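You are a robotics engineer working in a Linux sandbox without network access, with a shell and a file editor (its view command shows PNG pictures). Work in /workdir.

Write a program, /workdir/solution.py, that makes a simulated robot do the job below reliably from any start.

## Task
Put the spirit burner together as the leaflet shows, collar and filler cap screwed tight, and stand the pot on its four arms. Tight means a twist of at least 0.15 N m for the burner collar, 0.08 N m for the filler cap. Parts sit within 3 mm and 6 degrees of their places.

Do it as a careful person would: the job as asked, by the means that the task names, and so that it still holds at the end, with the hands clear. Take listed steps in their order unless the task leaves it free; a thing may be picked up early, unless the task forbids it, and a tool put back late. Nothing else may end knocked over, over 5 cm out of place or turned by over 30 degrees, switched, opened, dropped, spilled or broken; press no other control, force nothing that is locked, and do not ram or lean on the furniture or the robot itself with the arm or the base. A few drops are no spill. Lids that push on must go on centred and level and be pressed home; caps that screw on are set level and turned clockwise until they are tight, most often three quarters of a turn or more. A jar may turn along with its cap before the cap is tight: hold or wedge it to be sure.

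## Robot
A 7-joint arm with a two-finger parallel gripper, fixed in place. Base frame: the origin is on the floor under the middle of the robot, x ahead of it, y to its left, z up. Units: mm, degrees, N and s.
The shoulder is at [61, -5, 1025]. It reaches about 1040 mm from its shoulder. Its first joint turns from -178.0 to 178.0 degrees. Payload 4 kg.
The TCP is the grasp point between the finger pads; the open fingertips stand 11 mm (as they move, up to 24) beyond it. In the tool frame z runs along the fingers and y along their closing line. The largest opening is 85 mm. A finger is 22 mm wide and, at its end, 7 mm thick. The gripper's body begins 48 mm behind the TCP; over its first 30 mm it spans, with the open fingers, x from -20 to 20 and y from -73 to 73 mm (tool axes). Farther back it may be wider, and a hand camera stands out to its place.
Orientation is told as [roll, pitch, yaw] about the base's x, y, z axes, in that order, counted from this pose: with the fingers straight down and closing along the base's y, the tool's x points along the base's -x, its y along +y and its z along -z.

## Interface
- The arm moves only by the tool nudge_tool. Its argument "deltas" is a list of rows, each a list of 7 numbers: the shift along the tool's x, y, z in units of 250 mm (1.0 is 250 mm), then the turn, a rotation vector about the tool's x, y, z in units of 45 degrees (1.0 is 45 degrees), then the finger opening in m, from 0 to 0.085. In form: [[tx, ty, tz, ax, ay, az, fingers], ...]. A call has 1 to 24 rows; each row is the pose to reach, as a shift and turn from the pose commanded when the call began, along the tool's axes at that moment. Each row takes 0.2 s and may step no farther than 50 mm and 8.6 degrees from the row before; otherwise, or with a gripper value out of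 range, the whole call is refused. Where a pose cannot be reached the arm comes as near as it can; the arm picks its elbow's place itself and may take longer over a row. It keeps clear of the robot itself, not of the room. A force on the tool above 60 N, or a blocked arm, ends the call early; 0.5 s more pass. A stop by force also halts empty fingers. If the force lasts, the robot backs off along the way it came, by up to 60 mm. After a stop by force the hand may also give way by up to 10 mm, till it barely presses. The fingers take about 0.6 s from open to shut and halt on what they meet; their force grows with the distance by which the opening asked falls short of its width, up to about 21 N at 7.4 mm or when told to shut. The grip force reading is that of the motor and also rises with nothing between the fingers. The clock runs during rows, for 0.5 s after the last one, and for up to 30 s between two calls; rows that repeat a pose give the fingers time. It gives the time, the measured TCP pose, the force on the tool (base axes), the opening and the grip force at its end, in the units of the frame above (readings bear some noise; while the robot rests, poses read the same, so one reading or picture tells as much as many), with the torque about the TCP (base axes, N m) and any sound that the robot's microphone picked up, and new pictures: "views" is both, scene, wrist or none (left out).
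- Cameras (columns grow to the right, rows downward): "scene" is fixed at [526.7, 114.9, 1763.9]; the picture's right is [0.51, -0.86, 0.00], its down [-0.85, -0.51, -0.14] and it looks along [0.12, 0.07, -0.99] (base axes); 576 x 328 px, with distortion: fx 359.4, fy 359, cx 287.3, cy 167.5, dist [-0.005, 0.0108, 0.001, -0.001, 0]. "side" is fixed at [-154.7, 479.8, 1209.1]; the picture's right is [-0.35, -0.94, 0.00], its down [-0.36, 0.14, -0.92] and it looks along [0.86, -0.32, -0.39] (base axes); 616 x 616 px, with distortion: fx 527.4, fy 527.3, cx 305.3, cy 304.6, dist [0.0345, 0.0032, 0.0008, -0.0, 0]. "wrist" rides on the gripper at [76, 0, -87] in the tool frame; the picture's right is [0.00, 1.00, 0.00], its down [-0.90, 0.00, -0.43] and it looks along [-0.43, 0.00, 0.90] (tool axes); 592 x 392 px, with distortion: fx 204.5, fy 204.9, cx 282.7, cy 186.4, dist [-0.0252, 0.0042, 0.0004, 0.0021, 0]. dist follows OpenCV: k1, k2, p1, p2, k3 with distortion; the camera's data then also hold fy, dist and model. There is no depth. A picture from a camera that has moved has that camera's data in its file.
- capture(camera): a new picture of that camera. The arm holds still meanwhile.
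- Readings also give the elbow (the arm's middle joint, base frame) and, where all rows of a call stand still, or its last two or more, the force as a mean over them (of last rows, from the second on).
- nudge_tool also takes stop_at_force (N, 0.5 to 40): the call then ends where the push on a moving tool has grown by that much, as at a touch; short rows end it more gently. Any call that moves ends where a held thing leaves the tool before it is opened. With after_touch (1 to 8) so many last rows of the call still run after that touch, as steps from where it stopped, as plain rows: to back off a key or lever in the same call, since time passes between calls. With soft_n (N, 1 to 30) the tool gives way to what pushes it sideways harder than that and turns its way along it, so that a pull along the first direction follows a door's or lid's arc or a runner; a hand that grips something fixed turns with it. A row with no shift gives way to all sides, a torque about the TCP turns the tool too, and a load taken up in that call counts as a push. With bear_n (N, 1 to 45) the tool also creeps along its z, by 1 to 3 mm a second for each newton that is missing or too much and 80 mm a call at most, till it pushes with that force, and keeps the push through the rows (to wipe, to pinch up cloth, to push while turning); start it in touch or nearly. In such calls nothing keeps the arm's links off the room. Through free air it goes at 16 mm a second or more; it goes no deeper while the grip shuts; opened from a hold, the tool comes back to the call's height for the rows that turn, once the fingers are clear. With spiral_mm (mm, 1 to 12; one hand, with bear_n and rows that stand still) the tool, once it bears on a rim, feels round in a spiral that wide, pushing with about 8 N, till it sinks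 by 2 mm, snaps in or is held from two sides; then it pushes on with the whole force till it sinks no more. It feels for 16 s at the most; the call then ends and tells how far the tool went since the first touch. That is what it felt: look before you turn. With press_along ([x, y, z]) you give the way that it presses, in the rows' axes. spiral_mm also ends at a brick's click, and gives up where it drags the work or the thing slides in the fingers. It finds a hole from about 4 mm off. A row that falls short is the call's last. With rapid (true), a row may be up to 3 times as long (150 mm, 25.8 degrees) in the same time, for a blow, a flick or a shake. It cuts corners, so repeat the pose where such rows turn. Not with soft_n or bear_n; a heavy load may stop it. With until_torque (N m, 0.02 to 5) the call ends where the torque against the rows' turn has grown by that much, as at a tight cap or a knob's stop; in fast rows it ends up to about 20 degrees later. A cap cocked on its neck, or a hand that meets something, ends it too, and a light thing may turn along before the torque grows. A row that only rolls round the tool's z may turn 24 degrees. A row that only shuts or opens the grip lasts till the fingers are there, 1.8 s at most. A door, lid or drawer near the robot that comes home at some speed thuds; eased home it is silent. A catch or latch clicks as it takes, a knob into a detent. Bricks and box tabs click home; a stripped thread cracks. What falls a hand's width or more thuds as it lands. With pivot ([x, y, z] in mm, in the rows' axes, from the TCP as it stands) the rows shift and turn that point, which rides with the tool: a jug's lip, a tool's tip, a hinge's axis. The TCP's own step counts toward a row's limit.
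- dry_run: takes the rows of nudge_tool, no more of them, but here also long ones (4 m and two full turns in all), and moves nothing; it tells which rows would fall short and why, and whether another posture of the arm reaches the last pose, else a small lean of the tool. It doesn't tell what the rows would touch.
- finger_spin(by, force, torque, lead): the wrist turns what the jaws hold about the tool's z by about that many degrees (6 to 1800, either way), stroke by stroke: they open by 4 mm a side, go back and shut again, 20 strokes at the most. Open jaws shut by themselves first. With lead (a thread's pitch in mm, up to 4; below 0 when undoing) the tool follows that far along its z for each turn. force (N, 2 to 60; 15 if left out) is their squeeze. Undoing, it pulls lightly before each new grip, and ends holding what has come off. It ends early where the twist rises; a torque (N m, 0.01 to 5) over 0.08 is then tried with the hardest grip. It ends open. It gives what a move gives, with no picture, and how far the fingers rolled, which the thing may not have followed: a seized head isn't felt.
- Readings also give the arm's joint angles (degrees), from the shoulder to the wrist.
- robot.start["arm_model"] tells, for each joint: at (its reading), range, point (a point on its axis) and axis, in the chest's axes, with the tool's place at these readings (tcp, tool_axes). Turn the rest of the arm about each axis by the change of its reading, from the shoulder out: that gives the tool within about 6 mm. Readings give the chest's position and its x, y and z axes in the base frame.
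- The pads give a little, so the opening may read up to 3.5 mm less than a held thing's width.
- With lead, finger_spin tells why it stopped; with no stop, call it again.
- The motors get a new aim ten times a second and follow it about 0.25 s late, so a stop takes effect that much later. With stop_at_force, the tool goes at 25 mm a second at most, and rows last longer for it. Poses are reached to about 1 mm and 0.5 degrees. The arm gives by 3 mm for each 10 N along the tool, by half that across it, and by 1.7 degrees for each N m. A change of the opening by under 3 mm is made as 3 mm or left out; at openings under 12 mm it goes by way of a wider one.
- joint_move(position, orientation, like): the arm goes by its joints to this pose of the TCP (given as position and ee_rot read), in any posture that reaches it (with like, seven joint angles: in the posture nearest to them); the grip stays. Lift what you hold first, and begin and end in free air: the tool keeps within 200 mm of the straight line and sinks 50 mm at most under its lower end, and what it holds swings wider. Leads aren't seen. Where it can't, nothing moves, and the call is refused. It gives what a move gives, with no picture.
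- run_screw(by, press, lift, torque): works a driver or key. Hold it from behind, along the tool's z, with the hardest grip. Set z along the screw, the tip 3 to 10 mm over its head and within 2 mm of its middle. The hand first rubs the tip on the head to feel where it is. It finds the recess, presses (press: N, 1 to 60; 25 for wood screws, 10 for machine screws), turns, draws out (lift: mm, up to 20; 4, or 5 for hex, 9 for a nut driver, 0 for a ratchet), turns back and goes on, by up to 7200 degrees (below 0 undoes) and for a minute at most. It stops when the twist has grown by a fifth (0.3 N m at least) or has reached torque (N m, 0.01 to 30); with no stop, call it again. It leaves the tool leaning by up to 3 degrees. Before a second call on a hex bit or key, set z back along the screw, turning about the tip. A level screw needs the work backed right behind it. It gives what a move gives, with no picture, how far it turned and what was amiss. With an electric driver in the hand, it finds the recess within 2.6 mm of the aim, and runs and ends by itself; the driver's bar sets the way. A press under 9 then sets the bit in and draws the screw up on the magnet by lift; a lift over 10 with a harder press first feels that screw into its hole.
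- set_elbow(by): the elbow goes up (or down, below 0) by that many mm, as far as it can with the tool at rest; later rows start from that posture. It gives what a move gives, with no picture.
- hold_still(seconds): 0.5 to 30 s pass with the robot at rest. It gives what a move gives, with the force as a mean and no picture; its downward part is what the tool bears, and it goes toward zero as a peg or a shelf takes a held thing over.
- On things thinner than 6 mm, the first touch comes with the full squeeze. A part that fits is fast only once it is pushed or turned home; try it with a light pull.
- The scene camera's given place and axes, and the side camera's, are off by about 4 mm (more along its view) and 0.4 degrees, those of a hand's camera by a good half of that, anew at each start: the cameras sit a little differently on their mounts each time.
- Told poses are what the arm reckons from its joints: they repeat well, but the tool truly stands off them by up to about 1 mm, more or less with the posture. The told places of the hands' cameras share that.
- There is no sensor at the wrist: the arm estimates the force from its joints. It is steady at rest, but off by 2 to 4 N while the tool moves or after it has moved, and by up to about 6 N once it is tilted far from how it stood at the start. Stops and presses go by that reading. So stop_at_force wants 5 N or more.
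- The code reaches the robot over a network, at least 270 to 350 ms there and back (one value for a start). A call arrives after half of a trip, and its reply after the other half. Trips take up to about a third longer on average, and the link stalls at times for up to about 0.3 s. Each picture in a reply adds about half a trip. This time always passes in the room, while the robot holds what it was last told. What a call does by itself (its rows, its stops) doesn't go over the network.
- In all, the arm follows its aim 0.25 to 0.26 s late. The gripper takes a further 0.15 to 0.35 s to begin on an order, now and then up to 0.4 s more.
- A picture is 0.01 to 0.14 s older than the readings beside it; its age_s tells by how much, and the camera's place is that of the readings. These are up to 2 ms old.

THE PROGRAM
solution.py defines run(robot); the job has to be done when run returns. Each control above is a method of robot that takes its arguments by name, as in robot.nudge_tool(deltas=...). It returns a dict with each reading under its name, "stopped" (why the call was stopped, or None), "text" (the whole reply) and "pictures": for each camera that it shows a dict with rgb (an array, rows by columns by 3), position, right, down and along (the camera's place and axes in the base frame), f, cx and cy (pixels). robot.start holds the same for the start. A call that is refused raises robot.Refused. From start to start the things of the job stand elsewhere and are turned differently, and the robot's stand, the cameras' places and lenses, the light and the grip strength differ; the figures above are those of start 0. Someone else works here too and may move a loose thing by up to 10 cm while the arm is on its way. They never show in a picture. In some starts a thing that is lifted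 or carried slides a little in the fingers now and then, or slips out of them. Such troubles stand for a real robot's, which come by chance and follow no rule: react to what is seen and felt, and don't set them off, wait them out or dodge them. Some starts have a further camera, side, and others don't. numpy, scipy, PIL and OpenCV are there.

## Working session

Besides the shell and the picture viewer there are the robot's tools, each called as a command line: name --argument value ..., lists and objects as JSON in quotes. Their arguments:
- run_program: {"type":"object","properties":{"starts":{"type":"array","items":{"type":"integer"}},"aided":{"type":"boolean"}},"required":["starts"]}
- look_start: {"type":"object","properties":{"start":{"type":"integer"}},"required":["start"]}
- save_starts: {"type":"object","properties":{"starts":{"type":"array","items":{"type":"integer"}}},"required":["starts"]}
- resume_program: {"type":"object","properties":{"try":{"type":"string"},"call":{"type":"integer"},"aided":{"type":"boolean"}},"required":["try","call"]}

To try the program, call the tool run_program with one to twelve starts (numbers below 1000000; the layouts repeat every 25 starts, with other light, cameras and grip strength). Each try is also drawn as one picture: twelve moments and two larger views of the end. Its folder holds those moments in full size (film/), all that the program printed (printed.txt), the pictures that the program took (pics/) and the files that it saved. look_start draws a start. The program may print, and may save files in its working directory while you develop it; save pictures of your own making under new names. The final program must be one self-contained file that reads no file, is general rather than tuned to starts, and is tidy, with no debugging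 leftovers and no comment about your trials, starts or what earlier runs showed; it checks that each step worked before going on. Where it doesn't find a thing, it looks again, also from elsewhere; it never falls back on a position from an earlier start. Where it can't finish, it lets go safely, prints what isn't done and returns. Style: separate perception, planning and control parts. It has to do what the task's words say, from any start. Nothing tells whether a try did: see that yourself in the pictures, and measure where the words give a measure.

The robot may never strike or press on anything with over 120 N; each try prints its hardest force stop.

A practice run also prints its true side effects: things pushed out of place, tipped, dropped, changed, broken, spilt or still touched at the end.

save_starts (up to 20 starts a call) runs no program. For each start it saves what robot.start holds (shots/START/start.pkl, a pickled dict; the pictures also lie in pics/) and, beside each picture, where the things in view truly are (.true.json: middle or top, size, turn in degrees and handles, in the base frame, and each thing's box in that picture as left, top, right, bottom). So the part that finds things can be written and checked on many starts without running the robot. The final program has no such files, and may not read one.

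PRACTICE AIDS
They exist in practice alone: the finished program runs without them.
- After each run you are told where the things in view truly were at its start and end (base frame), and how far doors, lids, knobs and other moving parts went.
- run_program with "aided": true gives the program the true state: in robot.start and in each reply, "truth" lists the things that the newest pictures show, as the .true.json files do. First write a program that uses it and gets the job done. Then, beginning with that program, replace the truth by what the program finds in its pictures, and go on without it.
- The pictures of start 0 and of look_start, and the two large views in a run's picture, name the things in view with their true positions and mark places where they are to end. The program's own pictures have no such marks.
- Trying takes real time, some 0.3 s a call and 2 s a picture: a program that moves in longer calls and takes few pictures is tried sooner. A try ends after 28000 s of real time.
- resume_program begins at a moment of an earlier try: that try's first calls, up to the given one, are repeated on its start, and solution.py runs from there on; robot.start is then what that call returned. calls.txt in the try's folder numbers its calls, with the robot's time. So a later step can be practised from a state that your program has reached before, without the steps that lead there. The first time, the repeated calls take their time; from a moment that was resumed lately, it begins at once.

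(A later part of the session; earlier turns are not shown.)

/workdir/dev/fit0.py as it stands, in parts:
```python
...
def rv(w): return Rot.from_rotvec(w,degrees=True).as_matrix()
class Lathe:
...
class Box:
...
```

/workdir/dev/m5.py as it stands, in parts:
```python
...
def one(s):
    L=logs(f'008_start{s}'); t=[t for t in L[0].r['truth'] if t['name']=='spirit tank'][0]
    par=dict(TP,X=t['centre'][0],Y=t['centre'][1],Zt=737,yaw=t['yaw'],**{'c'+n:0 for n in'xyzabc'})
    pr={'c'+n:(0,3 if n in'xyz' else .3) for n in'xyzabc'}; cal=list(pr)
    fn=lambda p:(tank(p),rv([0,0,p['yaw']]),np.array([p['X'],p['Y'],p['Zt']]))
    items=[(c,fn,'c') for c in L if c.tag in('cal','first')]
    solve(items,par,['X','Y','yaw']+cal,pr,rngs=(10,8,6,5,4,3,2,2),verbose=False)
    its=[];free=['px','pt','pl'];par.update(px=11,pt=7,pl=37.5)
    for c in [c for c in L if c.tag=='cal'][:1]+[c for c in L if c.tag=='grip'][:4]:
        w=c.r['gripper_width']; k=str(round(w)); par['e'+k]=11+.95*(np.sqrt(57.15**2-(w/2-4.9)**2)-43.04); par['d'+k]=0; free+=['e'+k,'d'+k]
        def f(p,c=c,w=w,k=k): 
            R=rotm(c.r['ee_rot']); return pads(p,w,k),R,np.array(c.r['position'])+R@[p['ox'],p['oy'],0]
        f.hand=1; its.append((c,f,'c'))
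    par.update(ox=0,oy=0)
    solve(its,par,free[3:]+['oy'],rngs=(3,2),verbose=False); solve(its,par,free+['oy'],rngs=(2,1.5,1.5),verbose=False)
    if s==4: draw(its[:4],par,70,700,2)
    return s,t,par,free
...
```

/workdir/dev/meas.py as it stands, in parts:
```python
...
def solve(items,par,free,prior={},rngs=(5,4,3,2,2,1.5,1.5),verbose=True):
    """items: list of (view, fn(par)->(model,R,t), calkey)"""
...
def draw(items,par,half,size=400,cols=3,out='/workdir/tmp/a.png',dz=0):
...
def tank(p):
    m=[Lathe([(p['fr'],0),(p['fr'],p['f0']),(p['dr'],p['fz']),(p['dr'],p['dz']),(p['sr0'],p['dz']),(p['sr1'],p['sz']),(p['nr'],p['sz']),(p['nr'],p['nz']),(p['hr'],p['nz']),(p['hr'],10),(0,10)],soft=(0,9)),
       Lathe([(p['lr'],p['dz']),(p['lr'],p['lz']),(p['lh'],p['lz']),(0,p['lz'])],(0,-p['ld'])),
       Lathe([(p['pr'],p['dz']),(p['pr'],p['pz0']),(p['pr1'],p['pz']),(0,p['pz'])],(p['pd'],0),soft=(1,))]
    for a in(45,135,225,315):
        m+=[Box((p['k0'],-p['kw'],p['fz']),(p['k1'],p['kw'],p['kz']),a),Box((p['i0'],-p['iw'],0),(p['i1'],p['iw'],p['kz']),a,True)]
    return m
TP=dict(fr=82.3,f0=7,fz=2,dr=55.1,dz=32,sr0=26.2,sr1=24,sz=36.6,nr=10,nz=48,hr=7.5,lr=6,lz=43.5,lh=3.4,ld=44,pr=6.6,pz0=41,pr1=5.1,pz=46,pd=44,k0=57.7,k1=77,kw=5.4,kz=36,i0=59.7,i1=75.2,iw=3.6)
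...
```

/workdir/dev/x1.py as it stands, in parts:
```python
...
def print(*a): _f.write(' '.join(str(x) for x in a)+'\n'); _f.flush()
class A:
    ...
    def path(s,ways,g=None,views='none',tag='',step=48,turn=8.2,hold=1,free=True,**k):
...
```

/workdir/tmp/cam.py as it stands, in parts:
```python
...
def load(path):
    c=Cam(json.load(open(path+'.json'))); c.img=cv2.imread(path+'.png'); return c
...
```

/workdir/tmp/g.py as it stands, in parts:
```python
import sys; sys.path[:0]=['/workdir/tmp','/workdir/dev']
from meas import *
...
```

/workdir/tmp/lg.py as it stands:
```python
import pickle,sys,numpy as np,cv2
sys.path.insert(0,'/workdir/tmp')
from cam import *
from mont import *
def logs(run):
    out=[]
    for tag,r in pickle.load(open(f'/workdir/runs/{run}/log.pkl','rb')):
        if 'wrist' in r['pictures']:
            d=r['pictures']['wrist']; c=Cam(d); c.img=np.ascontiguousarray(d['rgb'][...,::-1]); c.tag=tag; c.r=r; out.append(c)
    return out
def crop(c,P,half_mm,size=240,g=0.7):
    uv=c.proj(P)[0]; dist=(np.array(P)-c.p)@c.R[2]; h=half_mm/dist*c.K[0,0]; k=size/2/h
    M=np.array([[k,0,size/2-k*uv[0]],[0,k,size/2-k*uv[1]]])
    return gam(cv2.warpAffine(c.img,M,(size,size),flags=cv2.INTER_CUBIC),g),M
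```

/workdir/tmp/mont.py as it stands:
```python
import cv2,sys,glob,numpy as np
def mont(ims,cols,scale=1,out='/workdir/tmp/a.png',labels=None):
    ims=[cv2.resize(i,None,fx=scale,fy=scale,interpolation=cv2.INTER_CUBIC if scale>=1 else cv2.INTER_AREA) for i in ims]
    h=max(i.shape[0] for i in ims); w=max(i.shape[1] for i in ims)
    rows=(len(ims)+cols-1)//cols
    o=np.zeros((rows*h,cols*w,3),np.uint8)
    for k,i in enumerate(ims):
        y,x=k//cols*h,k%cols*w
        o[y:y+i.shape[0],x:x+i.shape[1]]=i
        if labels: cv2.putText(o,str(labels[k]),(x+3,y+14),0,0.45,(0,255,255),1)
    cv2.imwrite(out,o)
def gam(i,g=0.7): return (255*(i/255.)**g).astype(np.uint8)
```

View /workdir/tmp/a.png

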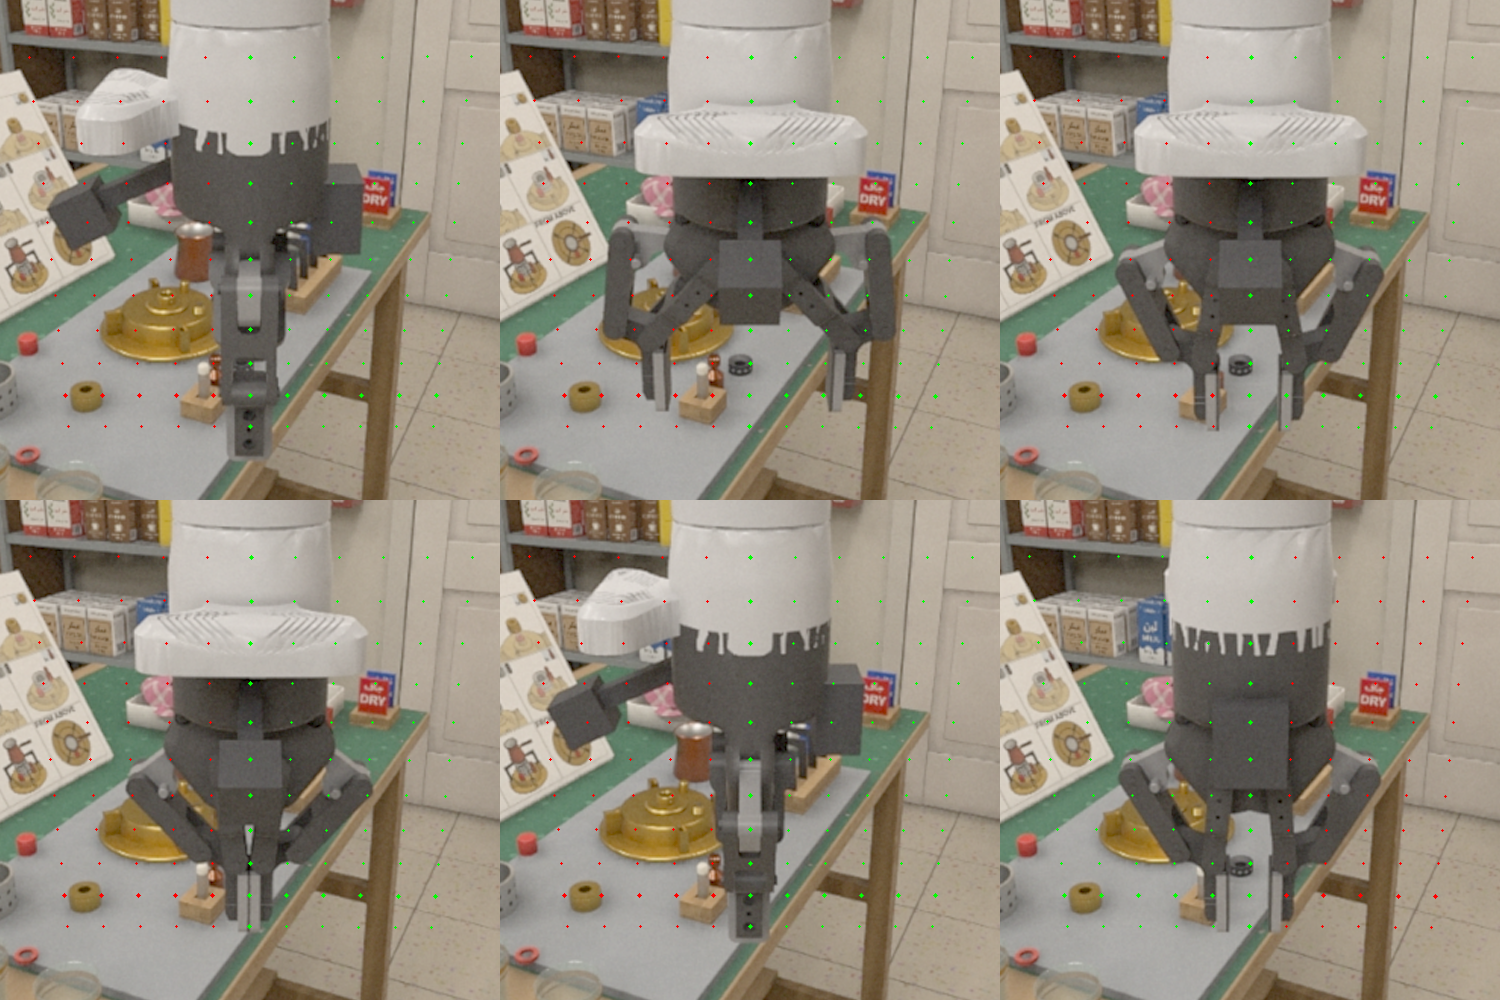

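```bash
cd /workdir
cat >> dev/fit0.py <<'E'
class Posed:
    def __init__(s,m,R,t): s.m=m; s.R=R; s.t=np.array(t,float)
    def edges(s,eye,ns=None):
        P,T,c=s.m.edges((eye-s.t)@s.R,ns); return P@s.R.T+s.t,T@s.R.T,c
    def hit(s,o,d): return s.m.hit((o-s.t)@s.R,d@s.R)
class Prism:
    def __init__(s,out,h): s.o=np.array(out,float); s.h=h
    def edges(s,eye,ns=None):
        P=[];T=[];counts=[];k=0
        for a,b in zip(s.o,np.roll(s.o,-1,0)):
            for A,B in(((a[0],-s.h,a[1]),(b[0],-s.h,b[1])),((a[0],s.h,a[1]),(b[0],s.h,b[1])),((a[0],-s.h,a[1]),(a[0],s.h,a[1]))):
                A=np.array(A);B=np.array(B); n=ns[k] if ns else int(np.clip(np.linalg.norm(B-A)/2,2,60)); k+=1; counts.append(n)
                P.append(A+(np.arange(n)[:,None]+1)/(n+1)*(B-A)); T.append(np.tile((B-A)/np.linalg.norm(B-A),(n,1)))
        return np.vstack(P),np.vstack(T),counts
    def hit(s,o,d):
        e=np.roll(s.o,-1,0)-s.o; n=np.c_[e[:,1],0*e[:,0],-e[:,0]]; n/=np.linalg.norm(n,axis=1,keepdims=True)
        c=n[:,0]*s.o[:,0]+n[:,2]*s.o[:,1]; n=np.vstack([n,[0,1,0],[0,-1,0]]); c=np.r_[c,s.h,s.h]-.02
        k=d@n.T
        with np.errstate(all='ignore'): t=(c-n@o)/k
        t0=np.where(k<0,t,-np.inf).max(1);t1=np.where(k>=0,t,np.inf).min(1)
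        return np.where((t0<t1)&(t0>0),t0,np.inf)
E
cat > dev/m6.py <<'E'
from meas import *
L=logs('007_start2')
par=dict(TP,X=543,Y=208,Zt=737,yaw=-48,**{'c'+n:0 for n in'xyzabc'})
pr={'c'+n:(0,2.4 if n in'xyz' else .25) for n in'xyzabc'}; cal=list(pr)
items=[(c,lambda p:(tank(p),rv([0,0,p['yaw']]),np.array([p['X'],p['Y'],p['Zt']])),'c') for c in L if c.tag=='over' or c.tag=='flame crown']
solve(items,par,['X','Y','yaw']+cal,pr,rngs=(6,5,4,3,2))
def rack(p):
    m=[Box((-p['rl'],-p['rw'],0),(p['rl'],p['rw'],p['rh']))]
    for k in range(4):
        R=rv([0,0,90])@rv([0,p['lean'],0]); t=[(k-1.5)*38+p['du'],p['dv'],3]
        m+=[Posed(Prism([(-p['lw0'],0),(p['lw0'],0),(p['lw'],p['b0']),(-p['lw'],p['b0'])],p['th']),R,t),Posed(Prism([(-p['lw'],p['b0']),(p['lw'],p['b0']),(p['bl'],p['b1']),(p['bl'],p['H1']),(-p['lw'],p['H'])],p['th']),R,t)]
    return m
par.update(rl=72,rw=22,rh=25,lean=2,du=0,dv=0,lw0=6,lw=6,b0=64,th=2,bl=46,b1=71,H=76,H1=76,RX=619,RY=32,Ryaw=-45)
its=[(c,lambda p:(rack(p),rv([0,0,p['Ryaw']]),np.array([p['RX'],p['RY'],737])),'c') for c in L if c.tag=='arm rack']
solve(its,par,['RX','RY','Ryaw','dv','du'],rngs=(6,4,3))
solve(its,par,['RX','RY','Ryaw','dv','du','rl','rw','rh','lean','lw','lw0','b0','th','bl','b1','H','H1'],rngs=(3,3,2,2,2))
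def pot(p):
    return [Lathe([(p['p0'],0),(p['p1'],p['z1']),(p['p2'],p['z2']),(p['p3'],p['z3']),(p['p4'],p['z3']),(p['p2']-1,p['z2']),(p['p0']-1,2),(0,2)],soft=(1,2,5,6)),
      Posed(Lathe([(p['h0'],0),(p['h0'],p['hl0']),(p['h1'],p['hl0']),(p['h1'],p['hl1']),(0,p['hl1'])],soft=(0,)),rv([0,90-p['ha'],0]),(24,0,p['hz']))]
par.update(p0=31,p1=30,z1=15,p2=24,z2=55,p3=27,p4=25.5,z3=70,h0=2.5,hl0=16,h1=5,hl1=80,ha=12,hz=62,PX=781-35.5*np.cos(np.radians(-53)),PY=198-35.5*np.sin(np.radians(-53)),Pyaw=-53)
ip=[(c,lambda p:(pot(p),rv([0,0,p['Pyaw']]),np.array([p['PX'],p['PY'],737])),'c') for c in L if c.tag=='one cup pot' or c is L[1]]
solve(ip,par,['PX','PY','Pyaw','z3','hz','ha'],rngs=(6,4,3))
solve(ip,par,['PX','PY','Pyaw','p0','p1','p2','p3','p4','z2','z3','h0','hl0','h1','hl1','ha','hz'],rngs=(3,3,2,2))
draw(its+ip,par,lambda c:95,520,3)
E
cd dev; python3 m6.py
```

```text
med 0.424 {'X': 543.76, 'Y': 205.8, 'yaw': -47.78, 'cx': 0.82, 'cy': 1.23, 'cz': 4.14, 'ca': -0.14, 'cb': 0.06, 'cc': -0.02}
med 0.427 {'RX': 617.73, 'RY': 31.89, 'Ryaw': -45.07, 'dv': 0.32, 'du': 0.74}
med 0.322 {'RX': 618.2, 'RY': 31.36, 'Ryaw': -45.09, 'dv': -0.26, 'du': 0.06, 'rl': 73.05, 'rw': 22.11, 'rh': 24.48, 'lean': 2.77, 'lw': 5.97, 'lw0': 6.14, 'b0': 65.24, 'th': 1.41, 'bl': 46.6, 'b1': 70.29, 'H': 76.84, 'H1': 76.29}
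med 0.577 {'PX': 759.79, 'PY': 225.26, 'Pyaw': -52.67, 'z3': 65.97, 'hz': 64.92, 'ha': 7.52}
med 0.259 {'PX': 759.2, 'PY': 225.32, 'Pyaw': -52.45, 'p0': 29.82, 'p1': 29.84, 'p2': 23.84, 'p3': 26.88, 'p4': 26.86, 'z2': 48.66, 'z3': 66.33, 'h0': 2.25, 'hl0': 20.86, 'h1': 5.85, 'hl1': 85.02, 'ha': 16.25, 'hz': 50.23}
```

View /workdir/tmp/a.png

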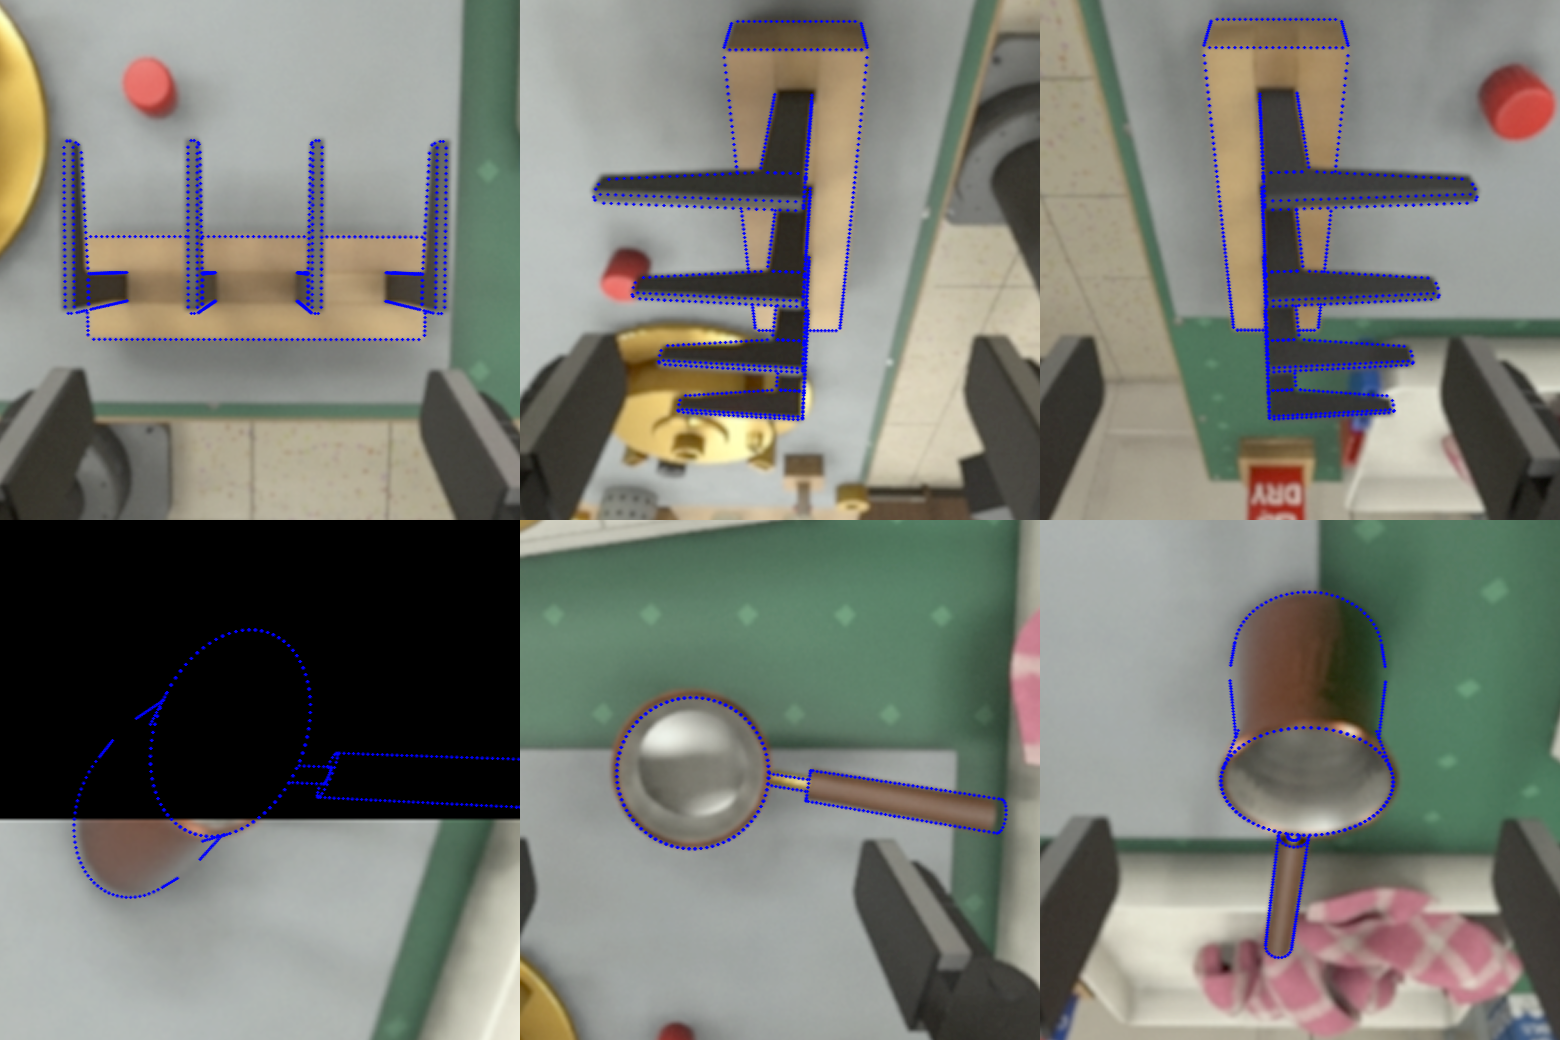

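```bash
mkdir -p /workdir/src; cd /workdir; cat > src/1_geometry.py <<'E'
"""Puts the spirit burner together and stands the pot on it.

Parts: geometry, catalogue (what the things look like), perception, planning, control and the job.
Units are mm, degrees, N and N m; places are in the robot's base frame unless said otherwise.
"""
import functools
import itertools
from dataclasses import dataclass, field

import cv2
import numpy as np
from scipy.spatial.transform import Rotation

# ======================================================================================
# Geometry
# ======================================================================================

X, Y, Z = np.eye(3)


def turn(vector):
    """The rotation matrix of a rotation vector."""
    return cv2.Rodrigues(np.radians(np.asarray(vector, float)))[0]


def turn_vector(matrix):
    return Rotation.from_matrix(matrix).as_rotvec(degrees=True)


def turn_between(a, b):
    """The rotation vector of the shortest turn from direction a to direction b."""
    axis = np.cross(a, b)
    if norm(axis) < 1e-9:
        return np.zeros(3) if a @ b > 0 else 180 * unit(np.cross(a, X if abs(a[0]) < 0.9 else Y))
    return unit(axis) * angle_between(a, b)


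def angle_between(a, b):
    return np.degrees(np.arctan2(norm(np.cross(a, b)), a @ b))


def norm(vectors):
    return np.linalg.norm(vectors, axis=-1)


def unit(vectors):
    return vectors / np.maximum(norm(vectors), 1e-12)[..., None]


def wrap(angle):
    return (angle + 180) % 360 - 180


def bearing(vector):
    return np.degrees(np.arctan2(vector[1], vector[0]))


def direction(angle):
    return np.array([np.cos(np.radians(angle)), np.sin(np.radians(angle)), 0])


def at_height(point, z):
    return np.array([point[0], point[1], z], float)


class Pose:
    """A rigid placement: position p and rotation matrix R."""

    def __init__(self, p=(0, 0, 0), R=np.eye(3)):
        self.p = np.array(p, float)
        self.R = R

    def __matmul__(self, other):
        return Pose(self.p + self.R @ other.p, self.R @ other.R)

    def inverse(self):
        return Pose(-self.p @ self.R, self.R.T)

    def shifted(self, shift):
        return Pose(self.p + shift, self.R)

    def turned(self, vector, centre):
        matrix = turn(vector)
        return Pose(centre + matrix @ (self.p - centre), matrix @ self.R)

    def to_outer(self, points):
        return np.asarray(points) @ self.R.T + self.p

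    def to_inner(self, points):
        return (np.asarray(points) - self.p) @ self.R

    @property
    def axis(self):
        return self.R[:, 2]

    @property
    def yaw(self):
        return bearing(self.R[:, 0])

    @property
    def tilt(self):
        return angle_between(self.axis, Z)


def upright(p, yaw=0):
    return Pose(p, turn(Z * yaw))


def along(start, end, spacing):
    """Evenly spread points between two ends."""
    count = int(np.clip(norm(end - start) / spacing, 2, 60))
    return start + (np.arange(count)[:, None] + 0.5) / count * (end - start)


class Lathe:
    """A turned solid. The (radius, height) profile runs up its outside and down its bore."""

    def __init__(self, profile, smooth=(), pose=Pose()):
        self.pose = pose
        profile = np.array(profile, float)
        walls = np.c_[profile[:-1], profile[1:]]
        level = walls[:, 1] == walls[:, 3]
        self.flats, self.walls = walls[level], walls[~level]
        self.outer_walls = self.walls[self.walls[:, 3] > self.walls[:, 1]]
        points, tangents, corners = [], [], []
        for index, (r, z) in enumerate(profile):
            angles = np.linspace(0, 2 * np.pi, int(np.clip(3 * r, 24, 140)), endpoint=False)
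            circle = np.c_[np.cos(angles), np.sin(angles), 0 * angles]
            corners.append(circle * r + Z * z)
            if r > 0 and index not in smooth:
                points.append(corners[-1])
                tangents.append(np.cross(Z, circle))
        self.rims = np.vstack(points), np.vstack(tangents)
        self.corners = np.vstack(corners)

    def edges(self, eye):
        """Points and tangents of the rims, and of the outline as seen from the eye."""
        points, tangents = [self.rims[0]], [self.rims[1]]
        for r0, z0, r1, z1 in self.outer_walls:
            cosine = (r0 + (r1 - r0) / (z1 - z0) * (eye[2] - z0)) / max(norm(eye[:2]), 1e-6)
            if z1 - z0 > 2.5 and abs(cosine) < 1:
                for side in (-1, 1):
                    out = direction(bearing(eye) + side * np.degrees(np.arccos(cosine)))
                    start, end = out * r0 + Z * z0, out * r1 + Z * z1
                    points.append(along(start, end, 1.5))
                    tangents.append(np.tile(unit(end - start), (len(points[-1]), 1)))
        return np.vstack(points), np.vstack(tangents)

    def depth(self, eye, rays):
        """How far each ray runs before it meets the solid."""
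        dx, dy, dz = rays.T[:, :, None]
        with np.errstate(all="ignore"):
            r0, z0, r1, _ = self.flats.T
            t = (z0 - eye[2]) / dz
            r = np.hypot(eye[0] + t * dx, eye[1] + t * dy)
            hits = [np.where(((r - r0) * (r - r1) <= 0) & (t > 0), t, np.inf)]
            r0, z0, r1, z1 = self.walls.T
            slope = (r1 - r0) / (z1 - z0)
            radius = r0 + slope * (eye[2] - z0)
            a = dx ** 2 + dy ** 2 - (slope * dz) ** 2
            b = eye[0] * dx + eye[1] * dy - radius * slope * dz
            root = np.sqrt(b * b - a * (eye[:2] @ eye[:2] - radius ** 2) - 1e-4)
            for t in ((-b - root) / a, (-b + root) / a):
                z = eye[2] + t * dz
                hits.append(np.where(((z - z0) * (z - z1) <= 0) & (t > 0), t, np.inf))
        return np.hstack(hits).min(1)

    def distance(self, points):
        """Signed distance to the solid, its bore counting as filled."""
        r, z = norm(points[:, :2])[:, None], points[:, 2:]
        r0, z0, r1, z1 = self.outer_walls.T
        out = r - r0 - (r1 - r0) * np.clip((z - z0) / (z1 - z0), 0, 1)
        beyond = np.maximum(z0 - z, z - z1)
        return np.where((out > 0) & (beyond > 0), np.hypot(out, beyond), np.maximum(out, beyond)).min(1)


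class Prism:
    """A convex (x, z) outline drawn out along y. One that is not solid is a mere drawing."""

    def __init__(self, outline, half_width, pose=Pose(), solid=True):
        self.pose, self.solid = pose, solid
        outline = cv2.convexHull(np.array(outline, np.float32))[:, 0].astype(float)
        ring = np.insert(outline, 1, 0, axis=1)
        sides = np.roll(ring, -1, 0) - ring
        normals = unit(np.cross(Y, sides))
        self.normals = np.vstack([normals, Y, -Y])
        self.offsets = np.r_[(normals * ring).sum(1), half_width, half_width]
        half = Y * half_width
        self.corners = np.vstack([ring - half, ring + half])
        self.lines = [line for a, b in zip(ring, ring + sides)
                      for line in ((a - half, b - half), (a + half, b + half), (a - half, a + half))]

    @functools.cached_property
    def rims(self):
        points = [along(start, end, 2) for start, end in self.lines]
        return np.vstack(points), np.vstack([np.tile(unit(p[1] - p[0]), (len(p), 1)) for p in points])

    def edges(self, eye):
        return self.rims

    def depth(self, eye, rays):
        slopes = rays @ self.normals.T
        with np.errstate(all="ignore"):
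            t = (self.offsets - 0.02 - self.normals @ eye) / slopes
        enter = np.where(slopes < 0, t, -np.inf).max(1)
        leave = np.where(slopes >= 0, t, np.inf).min(1)
        return np.where(self.solid & (enter < leave) & (enter > 0), enter, np.inf)

    def distance(self, points):
        return (points @ self.normals.T - self.offsets).max(1)


def block(x0, x1, half_width, z0, z1, pose=Pose(), solid=True):
    return Prism([(x0, z0), (x1, z0), (x1, z1), (x0, z1)], half_width, pose, solid)


class Shape:
    """Some solids that together make one thing."""

    def __init__(self, *solids):
        self.solids = solids
        self.corners = np.vstack([s.pose.to_outer(s.corners) for s in solids])
        self.middle = (self.corners.min(0) + self.corners.max(0)) / 2
        self.radius = norm(self.corners - self.middle).max()

    def edges(self, eye):
        found = [(s.pose, *s.edges(s.pose.to_inner(eye))) for s in self.solids]
        return (np.vstack([pose.to_outer(points) for pose, points, _ in found]),
                np.vstack([tangents @ pose.R.T for pose, _, tangents in found]))

    def depth(self, eye, rays):
        return np.min([s.depth(s.pose.to_inner(eye), rays @ s.pose.R) for s in self.solids], axis=0)

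    def distance(self, points):
        return np.min([s.distance(s.pose.to_inner(points)) for s in self.solids], axis=0)


@dataclass(eq=False)
class Body:
    """A shape at a pose."""
    shape: Shape
    pose: Pose

    @property
    def middle(self):
        return self.pose.to_outer(self.shape.middle)

    @property
    def corners(self):
        return self.pose.to_outer(self.shape.corners)

    def hides(self, eye, points):
        """Which of the points lie behind this body as seen from the eye."""
        eye, points = self.pose.to_inner(eye), self.pose.to_inner(points)
        lengths, rays = norm(points - eye), unit(points - eye)
        hidden = norm(np.cross(rays, self.shape.middle - eye)) < self.shape.radius
        if hidden.any():
            hidden[hidden] = self.shape.depth(eye, rays[hidden]) < lengths[hidden] - 0.4
        return hidden

    def gap(self, points, limit):
        """The least distance from the points to this body, up to a limit."""
        near = points[norm(points - self.middle) < self.shape.radius + limit]
        return min(limit, self.shape.distance(self.pose.to_inner(near)).min()) if len(near) else limit


E
cat > src/2_catalogue.py <<'E'
# ======================================================================================
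# Catalogue: the things of the job and the robot's hand. Each thing's origin is at its foot.
# ======================================================================================

PEG = np.array([44.0, 0, 0])
FILLER = np.array([0, -44.0, 0])
SOCKET_BEARINGS = (45, 135, 225, 315)
SOCKET_RADIUS = 67.45
BOARD_HALF = np.array([270.0, 150.0])
BOARD_THICKNESS = 12.0
RACK_SLOTS = [upright((x, 0, 3), 90) for x in (-57, -19, 19, 57)]

TANK = Shape(
    Lathe([(82.3, 0), (82.3, 7), (55.1, 2), (55.1, 32), (26.2, 32), (24, 36.6), (10, 36.6), (10, 48),
           (7.5, 48), (7.5, 10), (0, 10)], smooth=(0, 9)),
    Lathe([(6, 32), (6, 43.5), (3.4, 43.5), (0, 43.5)], pose=Pose(FILLER)),
    Lathe([(6.6, 32), (6.6, 41), (5.1, 46), (0, 46)], smooth=(1,), pose=Pose(PEG)),
    *[block(57.7, 77, 5.4, 2, 36, upright((0, 0, 0), b)) for b in SOCKET_BEARINGS],
    *[block(59.7, 75.2, 3.6, 10, 36, upright((0, 0, 0), b), solid=False) for b in SOCKET_BEARINGS])
WICK = Shape(Lathe([(0, 0), (6, 0), (6, 42), (5.3, 42), (5.3, 49), (4.3, 50), (0, 50)], smooth=(4,)))
SEAL = Shape(Lathe([(6.5, 0), (10.5, 0), (10.5, 4), (6.5, 4), (6.5, 0)], smooth=(4,)))
COLLAR = Shape(Lathe([(11, 0), (15.8, 0), (15.8, 18), (6.4, 18), (6.4, 14), (11, 14), (11, 0)], smooth=(5, 6)))
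CROWN = Shape(Lathe([(6.4, 0), (13.3, 0), (13.3, 13), (6.4, 9), (6.4, 0)], smooth=(4,)))
CAP = Shape(Lathe([(6.5, 0), (10.5, 0), (10.5, 19.6), (0, 19.6)]))
GUARD = Shape(Lathe([(26.5, 0), (29.2, 0), (29.2, 38), (26.5, 38), (26.5, 0)], smooth=(4,)))
SNUFFER = Shape(Lathe([(8.5, 0), (10.2, 0), (10.2, 18), (3.5, 27), (3.5, 30), (6.6, 30), (6.6, 38), (5.5, 40),
                       (0, 40)], smooth=(3, 4, 6)))
POT_ARM = Shape(block(-6, 6, 2, 0, 64.5), Prism([(-6, 64.5), (6, 64.5), (46, 70), (46, 76), (-6, 76)], 2))
POT = Shape(
    Lathe([(0, 0), (30, 0), (29.8, 15), (23.8, 49), (27.5, 66), (26, 66), (22.8, 49), (29, 2), (0, 2)],
          smooth=(2, 3, 6, 7)),
    Lathe([(2.3, 0), (2.3, 21), (5.8, 21), (5.8, 84), (0, 84)], smooth=(0,), pose=Pose((24, 0, 50), turn(Y * 73.5))))
WICK_BLOCK = Shape(block(-18, 18, 18, 0, 20))
RACK = Shape(block(-72, 72, 22, 0, 25))
BOARD = Shape(block(-BOARD_HALF[0], BOARD_HALF[0], BOARD_HALF[1], -BOARD_THICKNESS, 0))

FULL_OPENING = 85.0
PAD_HALF_WIDTH = 11.2
PAD_LENGTH = 38.0
WRIST_LENGTH = 309.5
SHOULDER = np.array([60.0, 0, 1025])
CAMERA_MOUNT = Pose((75.7, 0, -87), turn(Y * -25.53) @ turn(Z * 90))
FINGER_FRAMES = [upright((0, 0, 0), side) for side in (90, -90)]
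HAND_BODY = (
    block(-30, 30, 42, -100, -64), block(35, 80, 46, -172, -143), block(-55, -30, 17, -127, -88),
    Prism([(66, -88), (88, -78), (98, -103), (76, -115), (35, -128), (35, -118)], 14),
    Lathe([(0, -355), (46, -355), (46, -200), (38, -150), (38, -95), (0, -95)]))


def tip_reach(opening):
    """How far the fingertips stand beyond the TCP."""
    return np.interp(opening, (0, 12, 21, 32, 45, 60, 72, 85), (24, 24, 23.8, 23.1, 21.5, 18.6, 15.3, 10.5))


def pads(opening):
    tip, slack = tip_reach(opening), min(1, opening / 65)
    return [block(opening / 2 + slack, opening / 2 + 7.2, PAD_HALF_WIDTH, tip - PAD_LENGTH, tip, frame)
            for frame in FINGER_FRAMES]


@functools.lru_cache(maxsize=None)
def fingers(opening):
    """The pads and the links that carry them."""
    tip, y = tip_reach(opening), opening / 2
    links = [([(y + 7, tip - 4), (y + 12, tip - 7), (y + 14, tip - 36), (y + 7, tip - 38)], 8),
             ([(y + 2, tip - 39), (y + 14, tip - 32), (y + 32, tip - 46), (69, -66), (69, -96), (y + 2, tip - 50)], 14),
             ([(y + 2, tip - 40), (y + 12, tip - 37), (y + 15, tip - 46), (19, -82), (6, -74)], 20)]
    return Shape(*pads(opening), *[Prism(*link, frame) for link in links for frame in FINGER_FRAMES])


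E
python3 - <<'E'
exec(open('/workdir/src/1_geometry.py').read()+open('/workdir/src/2_catalogue.py').read())
print(CAMERA_MOUNT.R.T.round(3))
b=Body(RACK,Pose()); print(b.gap(np.array([[0,0,30.]]),50), b.gap(np.array([[0,0,10.]]),50), b.gap(np.array([[80,0,10.]]),50))
print(Body(TANK,Pose()).gap(np.array([[-40,0,35.]]),50))
E
```

```text
[[ 0.     1.     0.   ]
 [-0.902  0.    -0.431]
 [-0.431  0.     0.902]]
5.0 -10.0 8.0
3.0
```

```bash
cd /workdir; cat > src/3_views.py <<'E'
# ======================================================================================
# Perception: pictures, and fitting shapes to their edges
# ======================================================================================

FIXED = 1e-3
STANDING = (20, 20, FIXED, FIXED, FIXED, 20)
LEVEL = (20, 20, 20, FIXED, FIXED, 20)
FREE = (20, 20, 20, 30, 30, 30)


class Mount:
    """Where the hand's camera sits on the tool, and the gains that make the board read a mid grey."""

    def __init__(self):
        self.pose = CAMERA_MOUNT
        self.gains = np.ones(3)


class View:
    """A picture with its camera: a fixed one, or the hand's if the tool's pose is given."""

    def __init__(self, picture, mount=None, tool=None, opening=None):
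        self.rgb = np.asarray(picture["rgb"])[..., :3]
        self.focal = np.array([picture["f"], picture.get("fy", picture["f"])])
        self.centre = np.array([picture["cx"], picture["cy"]])
        self.distortion = np.array(picture.get("dist", np.zeros(5)), float)
        self.tool, self.opening, self.mount = tool, opening, mount or Mount()
        if tool is None:
            axes = np.transpose([picture["right"], picture["down"], picture["along"]])
            self.mount.pose = Pose(picture["position"], Rotation.from_matrix(axes).as_matrix())
        self.hand = [] if tool is None else [Body(fingers(round(opening)), tool)]

    @property
    def camera(self):
        return self.mount.pose if self.tool is None else self.tool @ self.mount.pose

    @functools.cached_property
    def raw(self):
        return self.rgb.astype(np.float32)

    def colours(self, pixels):
        """The balanced colours at an array of pixels."""
        grid = pixels.reshape(len(pixels), -1, 2).astype(np.float32)
        found = cv2.remap(self.raw, grid, None, cv2.INTER_CUBIC, borderMode=cv2.BORDER_REPLICATE)
        return found.reshape(*pixels.shape[:-1], 3) * self.mount.gains

    def project(self, points):
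        seen = self.camera.to_inner(points)
        x, y = np.clip(seen[..., :2] / np.maximum(seen[..., 2:], 1e-3), -3, 3).T
        k1, k2, p1, p2, k3 = self.distortion
        r = x * x + y * y
        radial = 1 + r * (k1 + r * (k2 + r * k3))
        bent = np.array([x * radial + 2 * p1 * x * y + p2 * (r + 2 * x * x),
                         y * radial + 2 * p2 * x * y + p1 * (r + 2 * y * y)])
        return bent.T * self.focal + self.centre

    def rays(self, pixels):
        flat = ((np.asarray(pixels, float) - self.centre) / self.focal).reshape(-1, 1, 2)
        straight = cv2.undistortPoints(flat, np.eye(3), self.distortion)[:, 0]
        return unit(np.c_[straight, np.ones(len(straight))]) @ self.camera.R.T

    def on_level(self, pixels, z):
        """Where the pixels' rays meet the level z."""
        eye, rays = self.camera.p, self.rays(pixels)
        return eye + rays * ((z - eye[2]) / np.minimum(rays[:, 2], -0.05))[:, None]

    def contains(self, pixels, margin=4):
        return ((pixels > margin) & (pixels < np.array(self.rgb.shape[1::-1]) - 1 - margin)).all(-1)

    def scale(self, point):
        """Pixels for each mm at a point."""
        return self.focal[0] / max(self.camera.to_inner(point)[2], 1)


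@dataclass
class Edges:
    """A body's visible edges in a view: points in its own frame, their pixels and the ways across them."""
    points: np.ndarray
    pixels: np.ndarray
    normals: np.ndarray


def visible_edges(view, body, others=()):
    eye = view.camera.p
    points, tangents = body.shape.edges(body.pose.to_inner(eye))
    places = body.pose.to_outer(points)
    seen = view.contains(view.project(places))
    for blocker in (body, *view.hand, *others):
        seen[seen] = ~blocker.hides(eye, places[seen])
    pixels = view.project(places[seen])
    ways = unit(view.project(places[seen] + 0.1 * tangents[seen] @ body.pose.R.T) - pixels)
    return Edges(points[seen], pixels, np.c_[ways[:, 1], -ways[:, 0]])


def nearest_steps(view, edges, reach):
    """The offsets in pixels to the likeliest colour step across each edge point, and how clear that step is."""
    if not len(edges.pixels):
        return np.zeros(0), np.zeros(0)
    offsets = np.arange(-reach - 1.25, reach + 1.3, 0.5)
    across = edges.pixels[:, None] + offsets[:, None] * edges.normals[:, None]
    ways = edges.normals[:, None, ::-1] * (-1, 1)
    colours = sum(view.colours(across + k * ways) for k in (-1, 0, 1)) / 3
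    steps = norm(colours[:, 3:] + colours[:, 2:-1] - colours[:, 1:-2] - colours[:, :-3]) / 2
    offsets = (offsets[3:] + offsets[:-3])[1:-1] / 2
    before, here, after = steps[:, :-2], steps[:, 1:-1], steps[:, 2:]
    likelihood = ((here >= before) & (here > after)) * np.sqrt(here) * np.exp(-(offsets / reach) ** 2 / 0.72)
    best = np.arange(len(steps)), likelihood.argmax(1)
    fraction = (before - after)[best] / np.minimum((before - 2 * here + after)[best], -1e-6)
    return offsets[best[1]] + np.clip(fraction, -1, 1) / 4, (likelihood[best] > 0) * np.clip((here[best] - 4) / 16, 0, 1)


def edge_equations(view, body, edges, targets):
    """The misses in pixels, and how they change with the body's pose and with the camera's mount."""
    places, camera = body.pose.to_outer(edges.points), view.camera
    seen = camera.to_inner(places)
    sideways = edges.normals * view.focal / seen[:, 2:]
    pull = np.c_[sideways, -(sideways * seen[:, :2]).sum(1) / seen[:, 2]] @ camera.R.T
    by_body = np.c_[pull, np.radians(np.cross(places - body.middle, pull))]
    tool = np.eye(3) if view.tool is None else view.tool.R
    by_mount = -np.c_[pull @ tool, np.radians(np.cross(places - camera.p, pull)) @ tool]
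    return ((view.project(places) - targets) * edges.normals).sum(1), by_body, by_mount


def fit(body, views, slack, reaches=(5, 4, 3, 2, 2), others=(), axes=np.eye(3), mount=None):
    """Moves a body till its edges lie on those in the views.

    slack tells how far it may well shift along and turn about the axes. With a mount, that is fitted too, and the
    finger pads, whose place on the tool is known, help with it.
    """
    frame = np.kron(np.eye(2), axes)
    stiffness = np.diag(np.r_[slack, [3 if mount else FIXED] * 3, [0.3 if mount else FIXED] * 3] ** -2.0)
    moved = np.zeros(12)
    sightings = [(view, body) for view in views]
    if mount:
        sightings += [(view, Body(Shape(*pads(view.opening)), view.tool)) for view in views[-2:]]
    for reach in reaches:
        matches = []
        for view, seen in sightings:
            edges = visible_edges(view, seen, others)
            offsets, weights = nearest_steps(view, edges, reach)
            matches.append((view, seen, edges, edges.pixels + offsets[:, None] * edges.normals, weights))
        for _ in range(3):
            matrix, vector = stiffness.copy(), -stiffness @ moved
            for view, seen, edges, targets, weights in matches:
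                misses, by_body, by_mount = edge_equations(view, seen, edges, targets)
                slopes = np.c_[by_body @ frame * (seen is body), by_mount]
                weighted = slopes.T * weights / (1 + (misses / max(0.4, reach / 4)) ** 2)
                matrix += weighted @ slopes
                vector -= weighted @ misses
            step = np.linalg.solve(matrix, vector)
            moved += step
            body.pose = body.pose.turned(axes @ step[3:6], body.middle).shifted(axes @ step[:3])
            if mount:
                mount.pose = mount.pose.turned(step[9:], mount.pose.p).shifted(step[6:9])
    return body


def edge_support(body, views, others=()):
    """The share of a body's visible edges that the views show."""
    shown = []
    for view in views:
        offsets, weights = nearest_steps(view, visible_edges(view, body, others), 2)
        shown.append(weights * np.exp(-(offsets / 1.2) ** 2))
    shown = np.concatenate(shown)
    return shown.sum() / max(len(shown), 30)


E
cat > dev/lib.py <<'E'
import glob,pickle,sys,os,time
_src=''.join(open(f).read() for f in sorted(glob.glob('/workdir/src/*.py')))
open('/workdir/tmp/built.py','w').write(_src)
sys.path.insert(0,'/workdir/tmp')
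from built import *
import built
from mont import mont,gam
np.set_printoptions(precision=2,suppress=True,linewidth=170)
R0=np.diag([-1.,1.,-1.])
def tool_of(r): return Pose(r['position'],Rotation.from_euler('xyz',r['ee_rot'],degrees=True).as_matrix()@R0)
def views_of(run,mount=None):
    mount=mount or Mount(); out=[]
    for tag,r in pickle.load(open(f'/workdir/runs/{run}/log.pkl','rb')):
        if 'wrist' in r['pictures']:
            v=View(r['pictures']['wrist'],mount,tool_of(r),r['gripper_width']); v.tag=tag; v.r=r; out.append(v)
    return out
def show(v,bodies,half=None,size=320,centre=None,others=(),g=0.75):
    c=bodies[0].middle if centre is None else centre
    half=half or bodies[0].shape.radius*1.5; uv=v.project(c); k=size/2/(half*v.scale(c))
    M=np.array([[k,0,size/2-k*uv[0]],[0,k,size/2-k*uv[1]]])
    im=gam(cv2.warpAffine(np.ascontiguousarray(v.rgb[...,::-1]),M,(size,size),flags=cv2.INTER_CUBIC),g)
    for b in bodies:
        for u in visible_edges(v,b,others).pixels@M[:,:2].T+M[:,2]: cv2.circle(im,tuple(np.round(u*8).astype(int)),7,(255,40,0),-1,cv2.LINE_AA,3)
    return im
E
cat > tmp/t1.py <<'E'
import sys; sys.path.insert(0,'/workdir/dev')
from lib import *
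for s in [3,4,6,8,10,14,17,18,19,20,22,23]:
    L=views_of(f'008_start{s}'); t=[t for t in L[0].r['truth'] if t['name']=='spirit tank'][0]; m=L[0].mount
    b=Body(TANK,upright(at_height(t['centre'],737)+[2,-2,4],t['yaw']+2)); V=[v for v in L if v.tag in('first','cal')]
    t0=time.time(); fit(b,V[:1],LEVEL); fit(b,V,LEVEL,(10,8,6,5,4,3,2,2),mount=m)
    print(s,b.pose.p-at_height(t['centre'],737),round(b.pose.yaw-t['yaw'],1),m.pose.p-CAMERA_MOUNT.p,turn_vector(m.pose.R@CAMERA_MOUNT.R.T),round(edge_support(b,V),2),round(time.time()-t0,1))
mont([show(v,[v.hand[0]],90,700,v.tool.p) for v in L if v.tag=='grip'][::2]+[show(V[1],[b,V[1].hand[0]],110,700)],2)
E
python3 tmp/t1.py
```

```text
3 [-0.24 -0.47 -0.75] 0.4 [ 1.63  0.77 -3.49] [-0.37 -0.04 -0.33] 0.81 0.4
4 [ 0.35  0.16 -0.22] 0.2 [-0.07 -0.04 -5.28] [-0.02  0.21  0.05] 0.76 0.4
6 [-0.67 -0.3  -0.14] 0.2 [ 2.48 -1.48 -3.17] [-0.12  0.04  0.02] 0.79 0.4
8 [ 0.02 -0.08 -0.39] 0.2 [ 2.75  0.28 -2.55] [-0.04 -0.04 -0.39] 0.75 0.4
10 [ 0.68 -0.02  0.9 ] 0.1 [ 0.82 -0.77 -1.65] [-0.04 -0.21 -0.39] 0.77 0.4
14 [-0.26 -0.06 -0.18] 0.1 [ 4.13 -0.53 -1.36] [ 0.24  0.05 -0.27] 0.76 0.4
17 [-1.35  0.63 -0.52] 0.3 [3.66 3.34 1.95] [-0.25  0.08 -0.08] 0.75 0.4
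18 [ 0.39 -0.63  0.22] -0.3 [0.58 1.39 1.22] [-0.2   0.04 -0.01] 0.77 0.4
19 [-0.15  0.06 -0.06] 0.0 [ 0.08 -1.22  0.77] [-0.24 -0.04 -0.06] 0.68 0.4
20 [-0.26  0.08 -0.23] 0.2 [ 2.91 -1.84 -1.22] [-0.21 -0.01 -0.16] 0.77 0.4
22 [-0.61  0.19 -0.27] 0.4 [ 1.14 -0.06  1.7 ] [-0.07  0.09 -0.25] 0.75 0.4
23 [-0.29 -0.13  0.55] 0.4 [-0.33 -1.15 -2.39] [-0.29 -0.14 -0.44] 0.8 0.4
```

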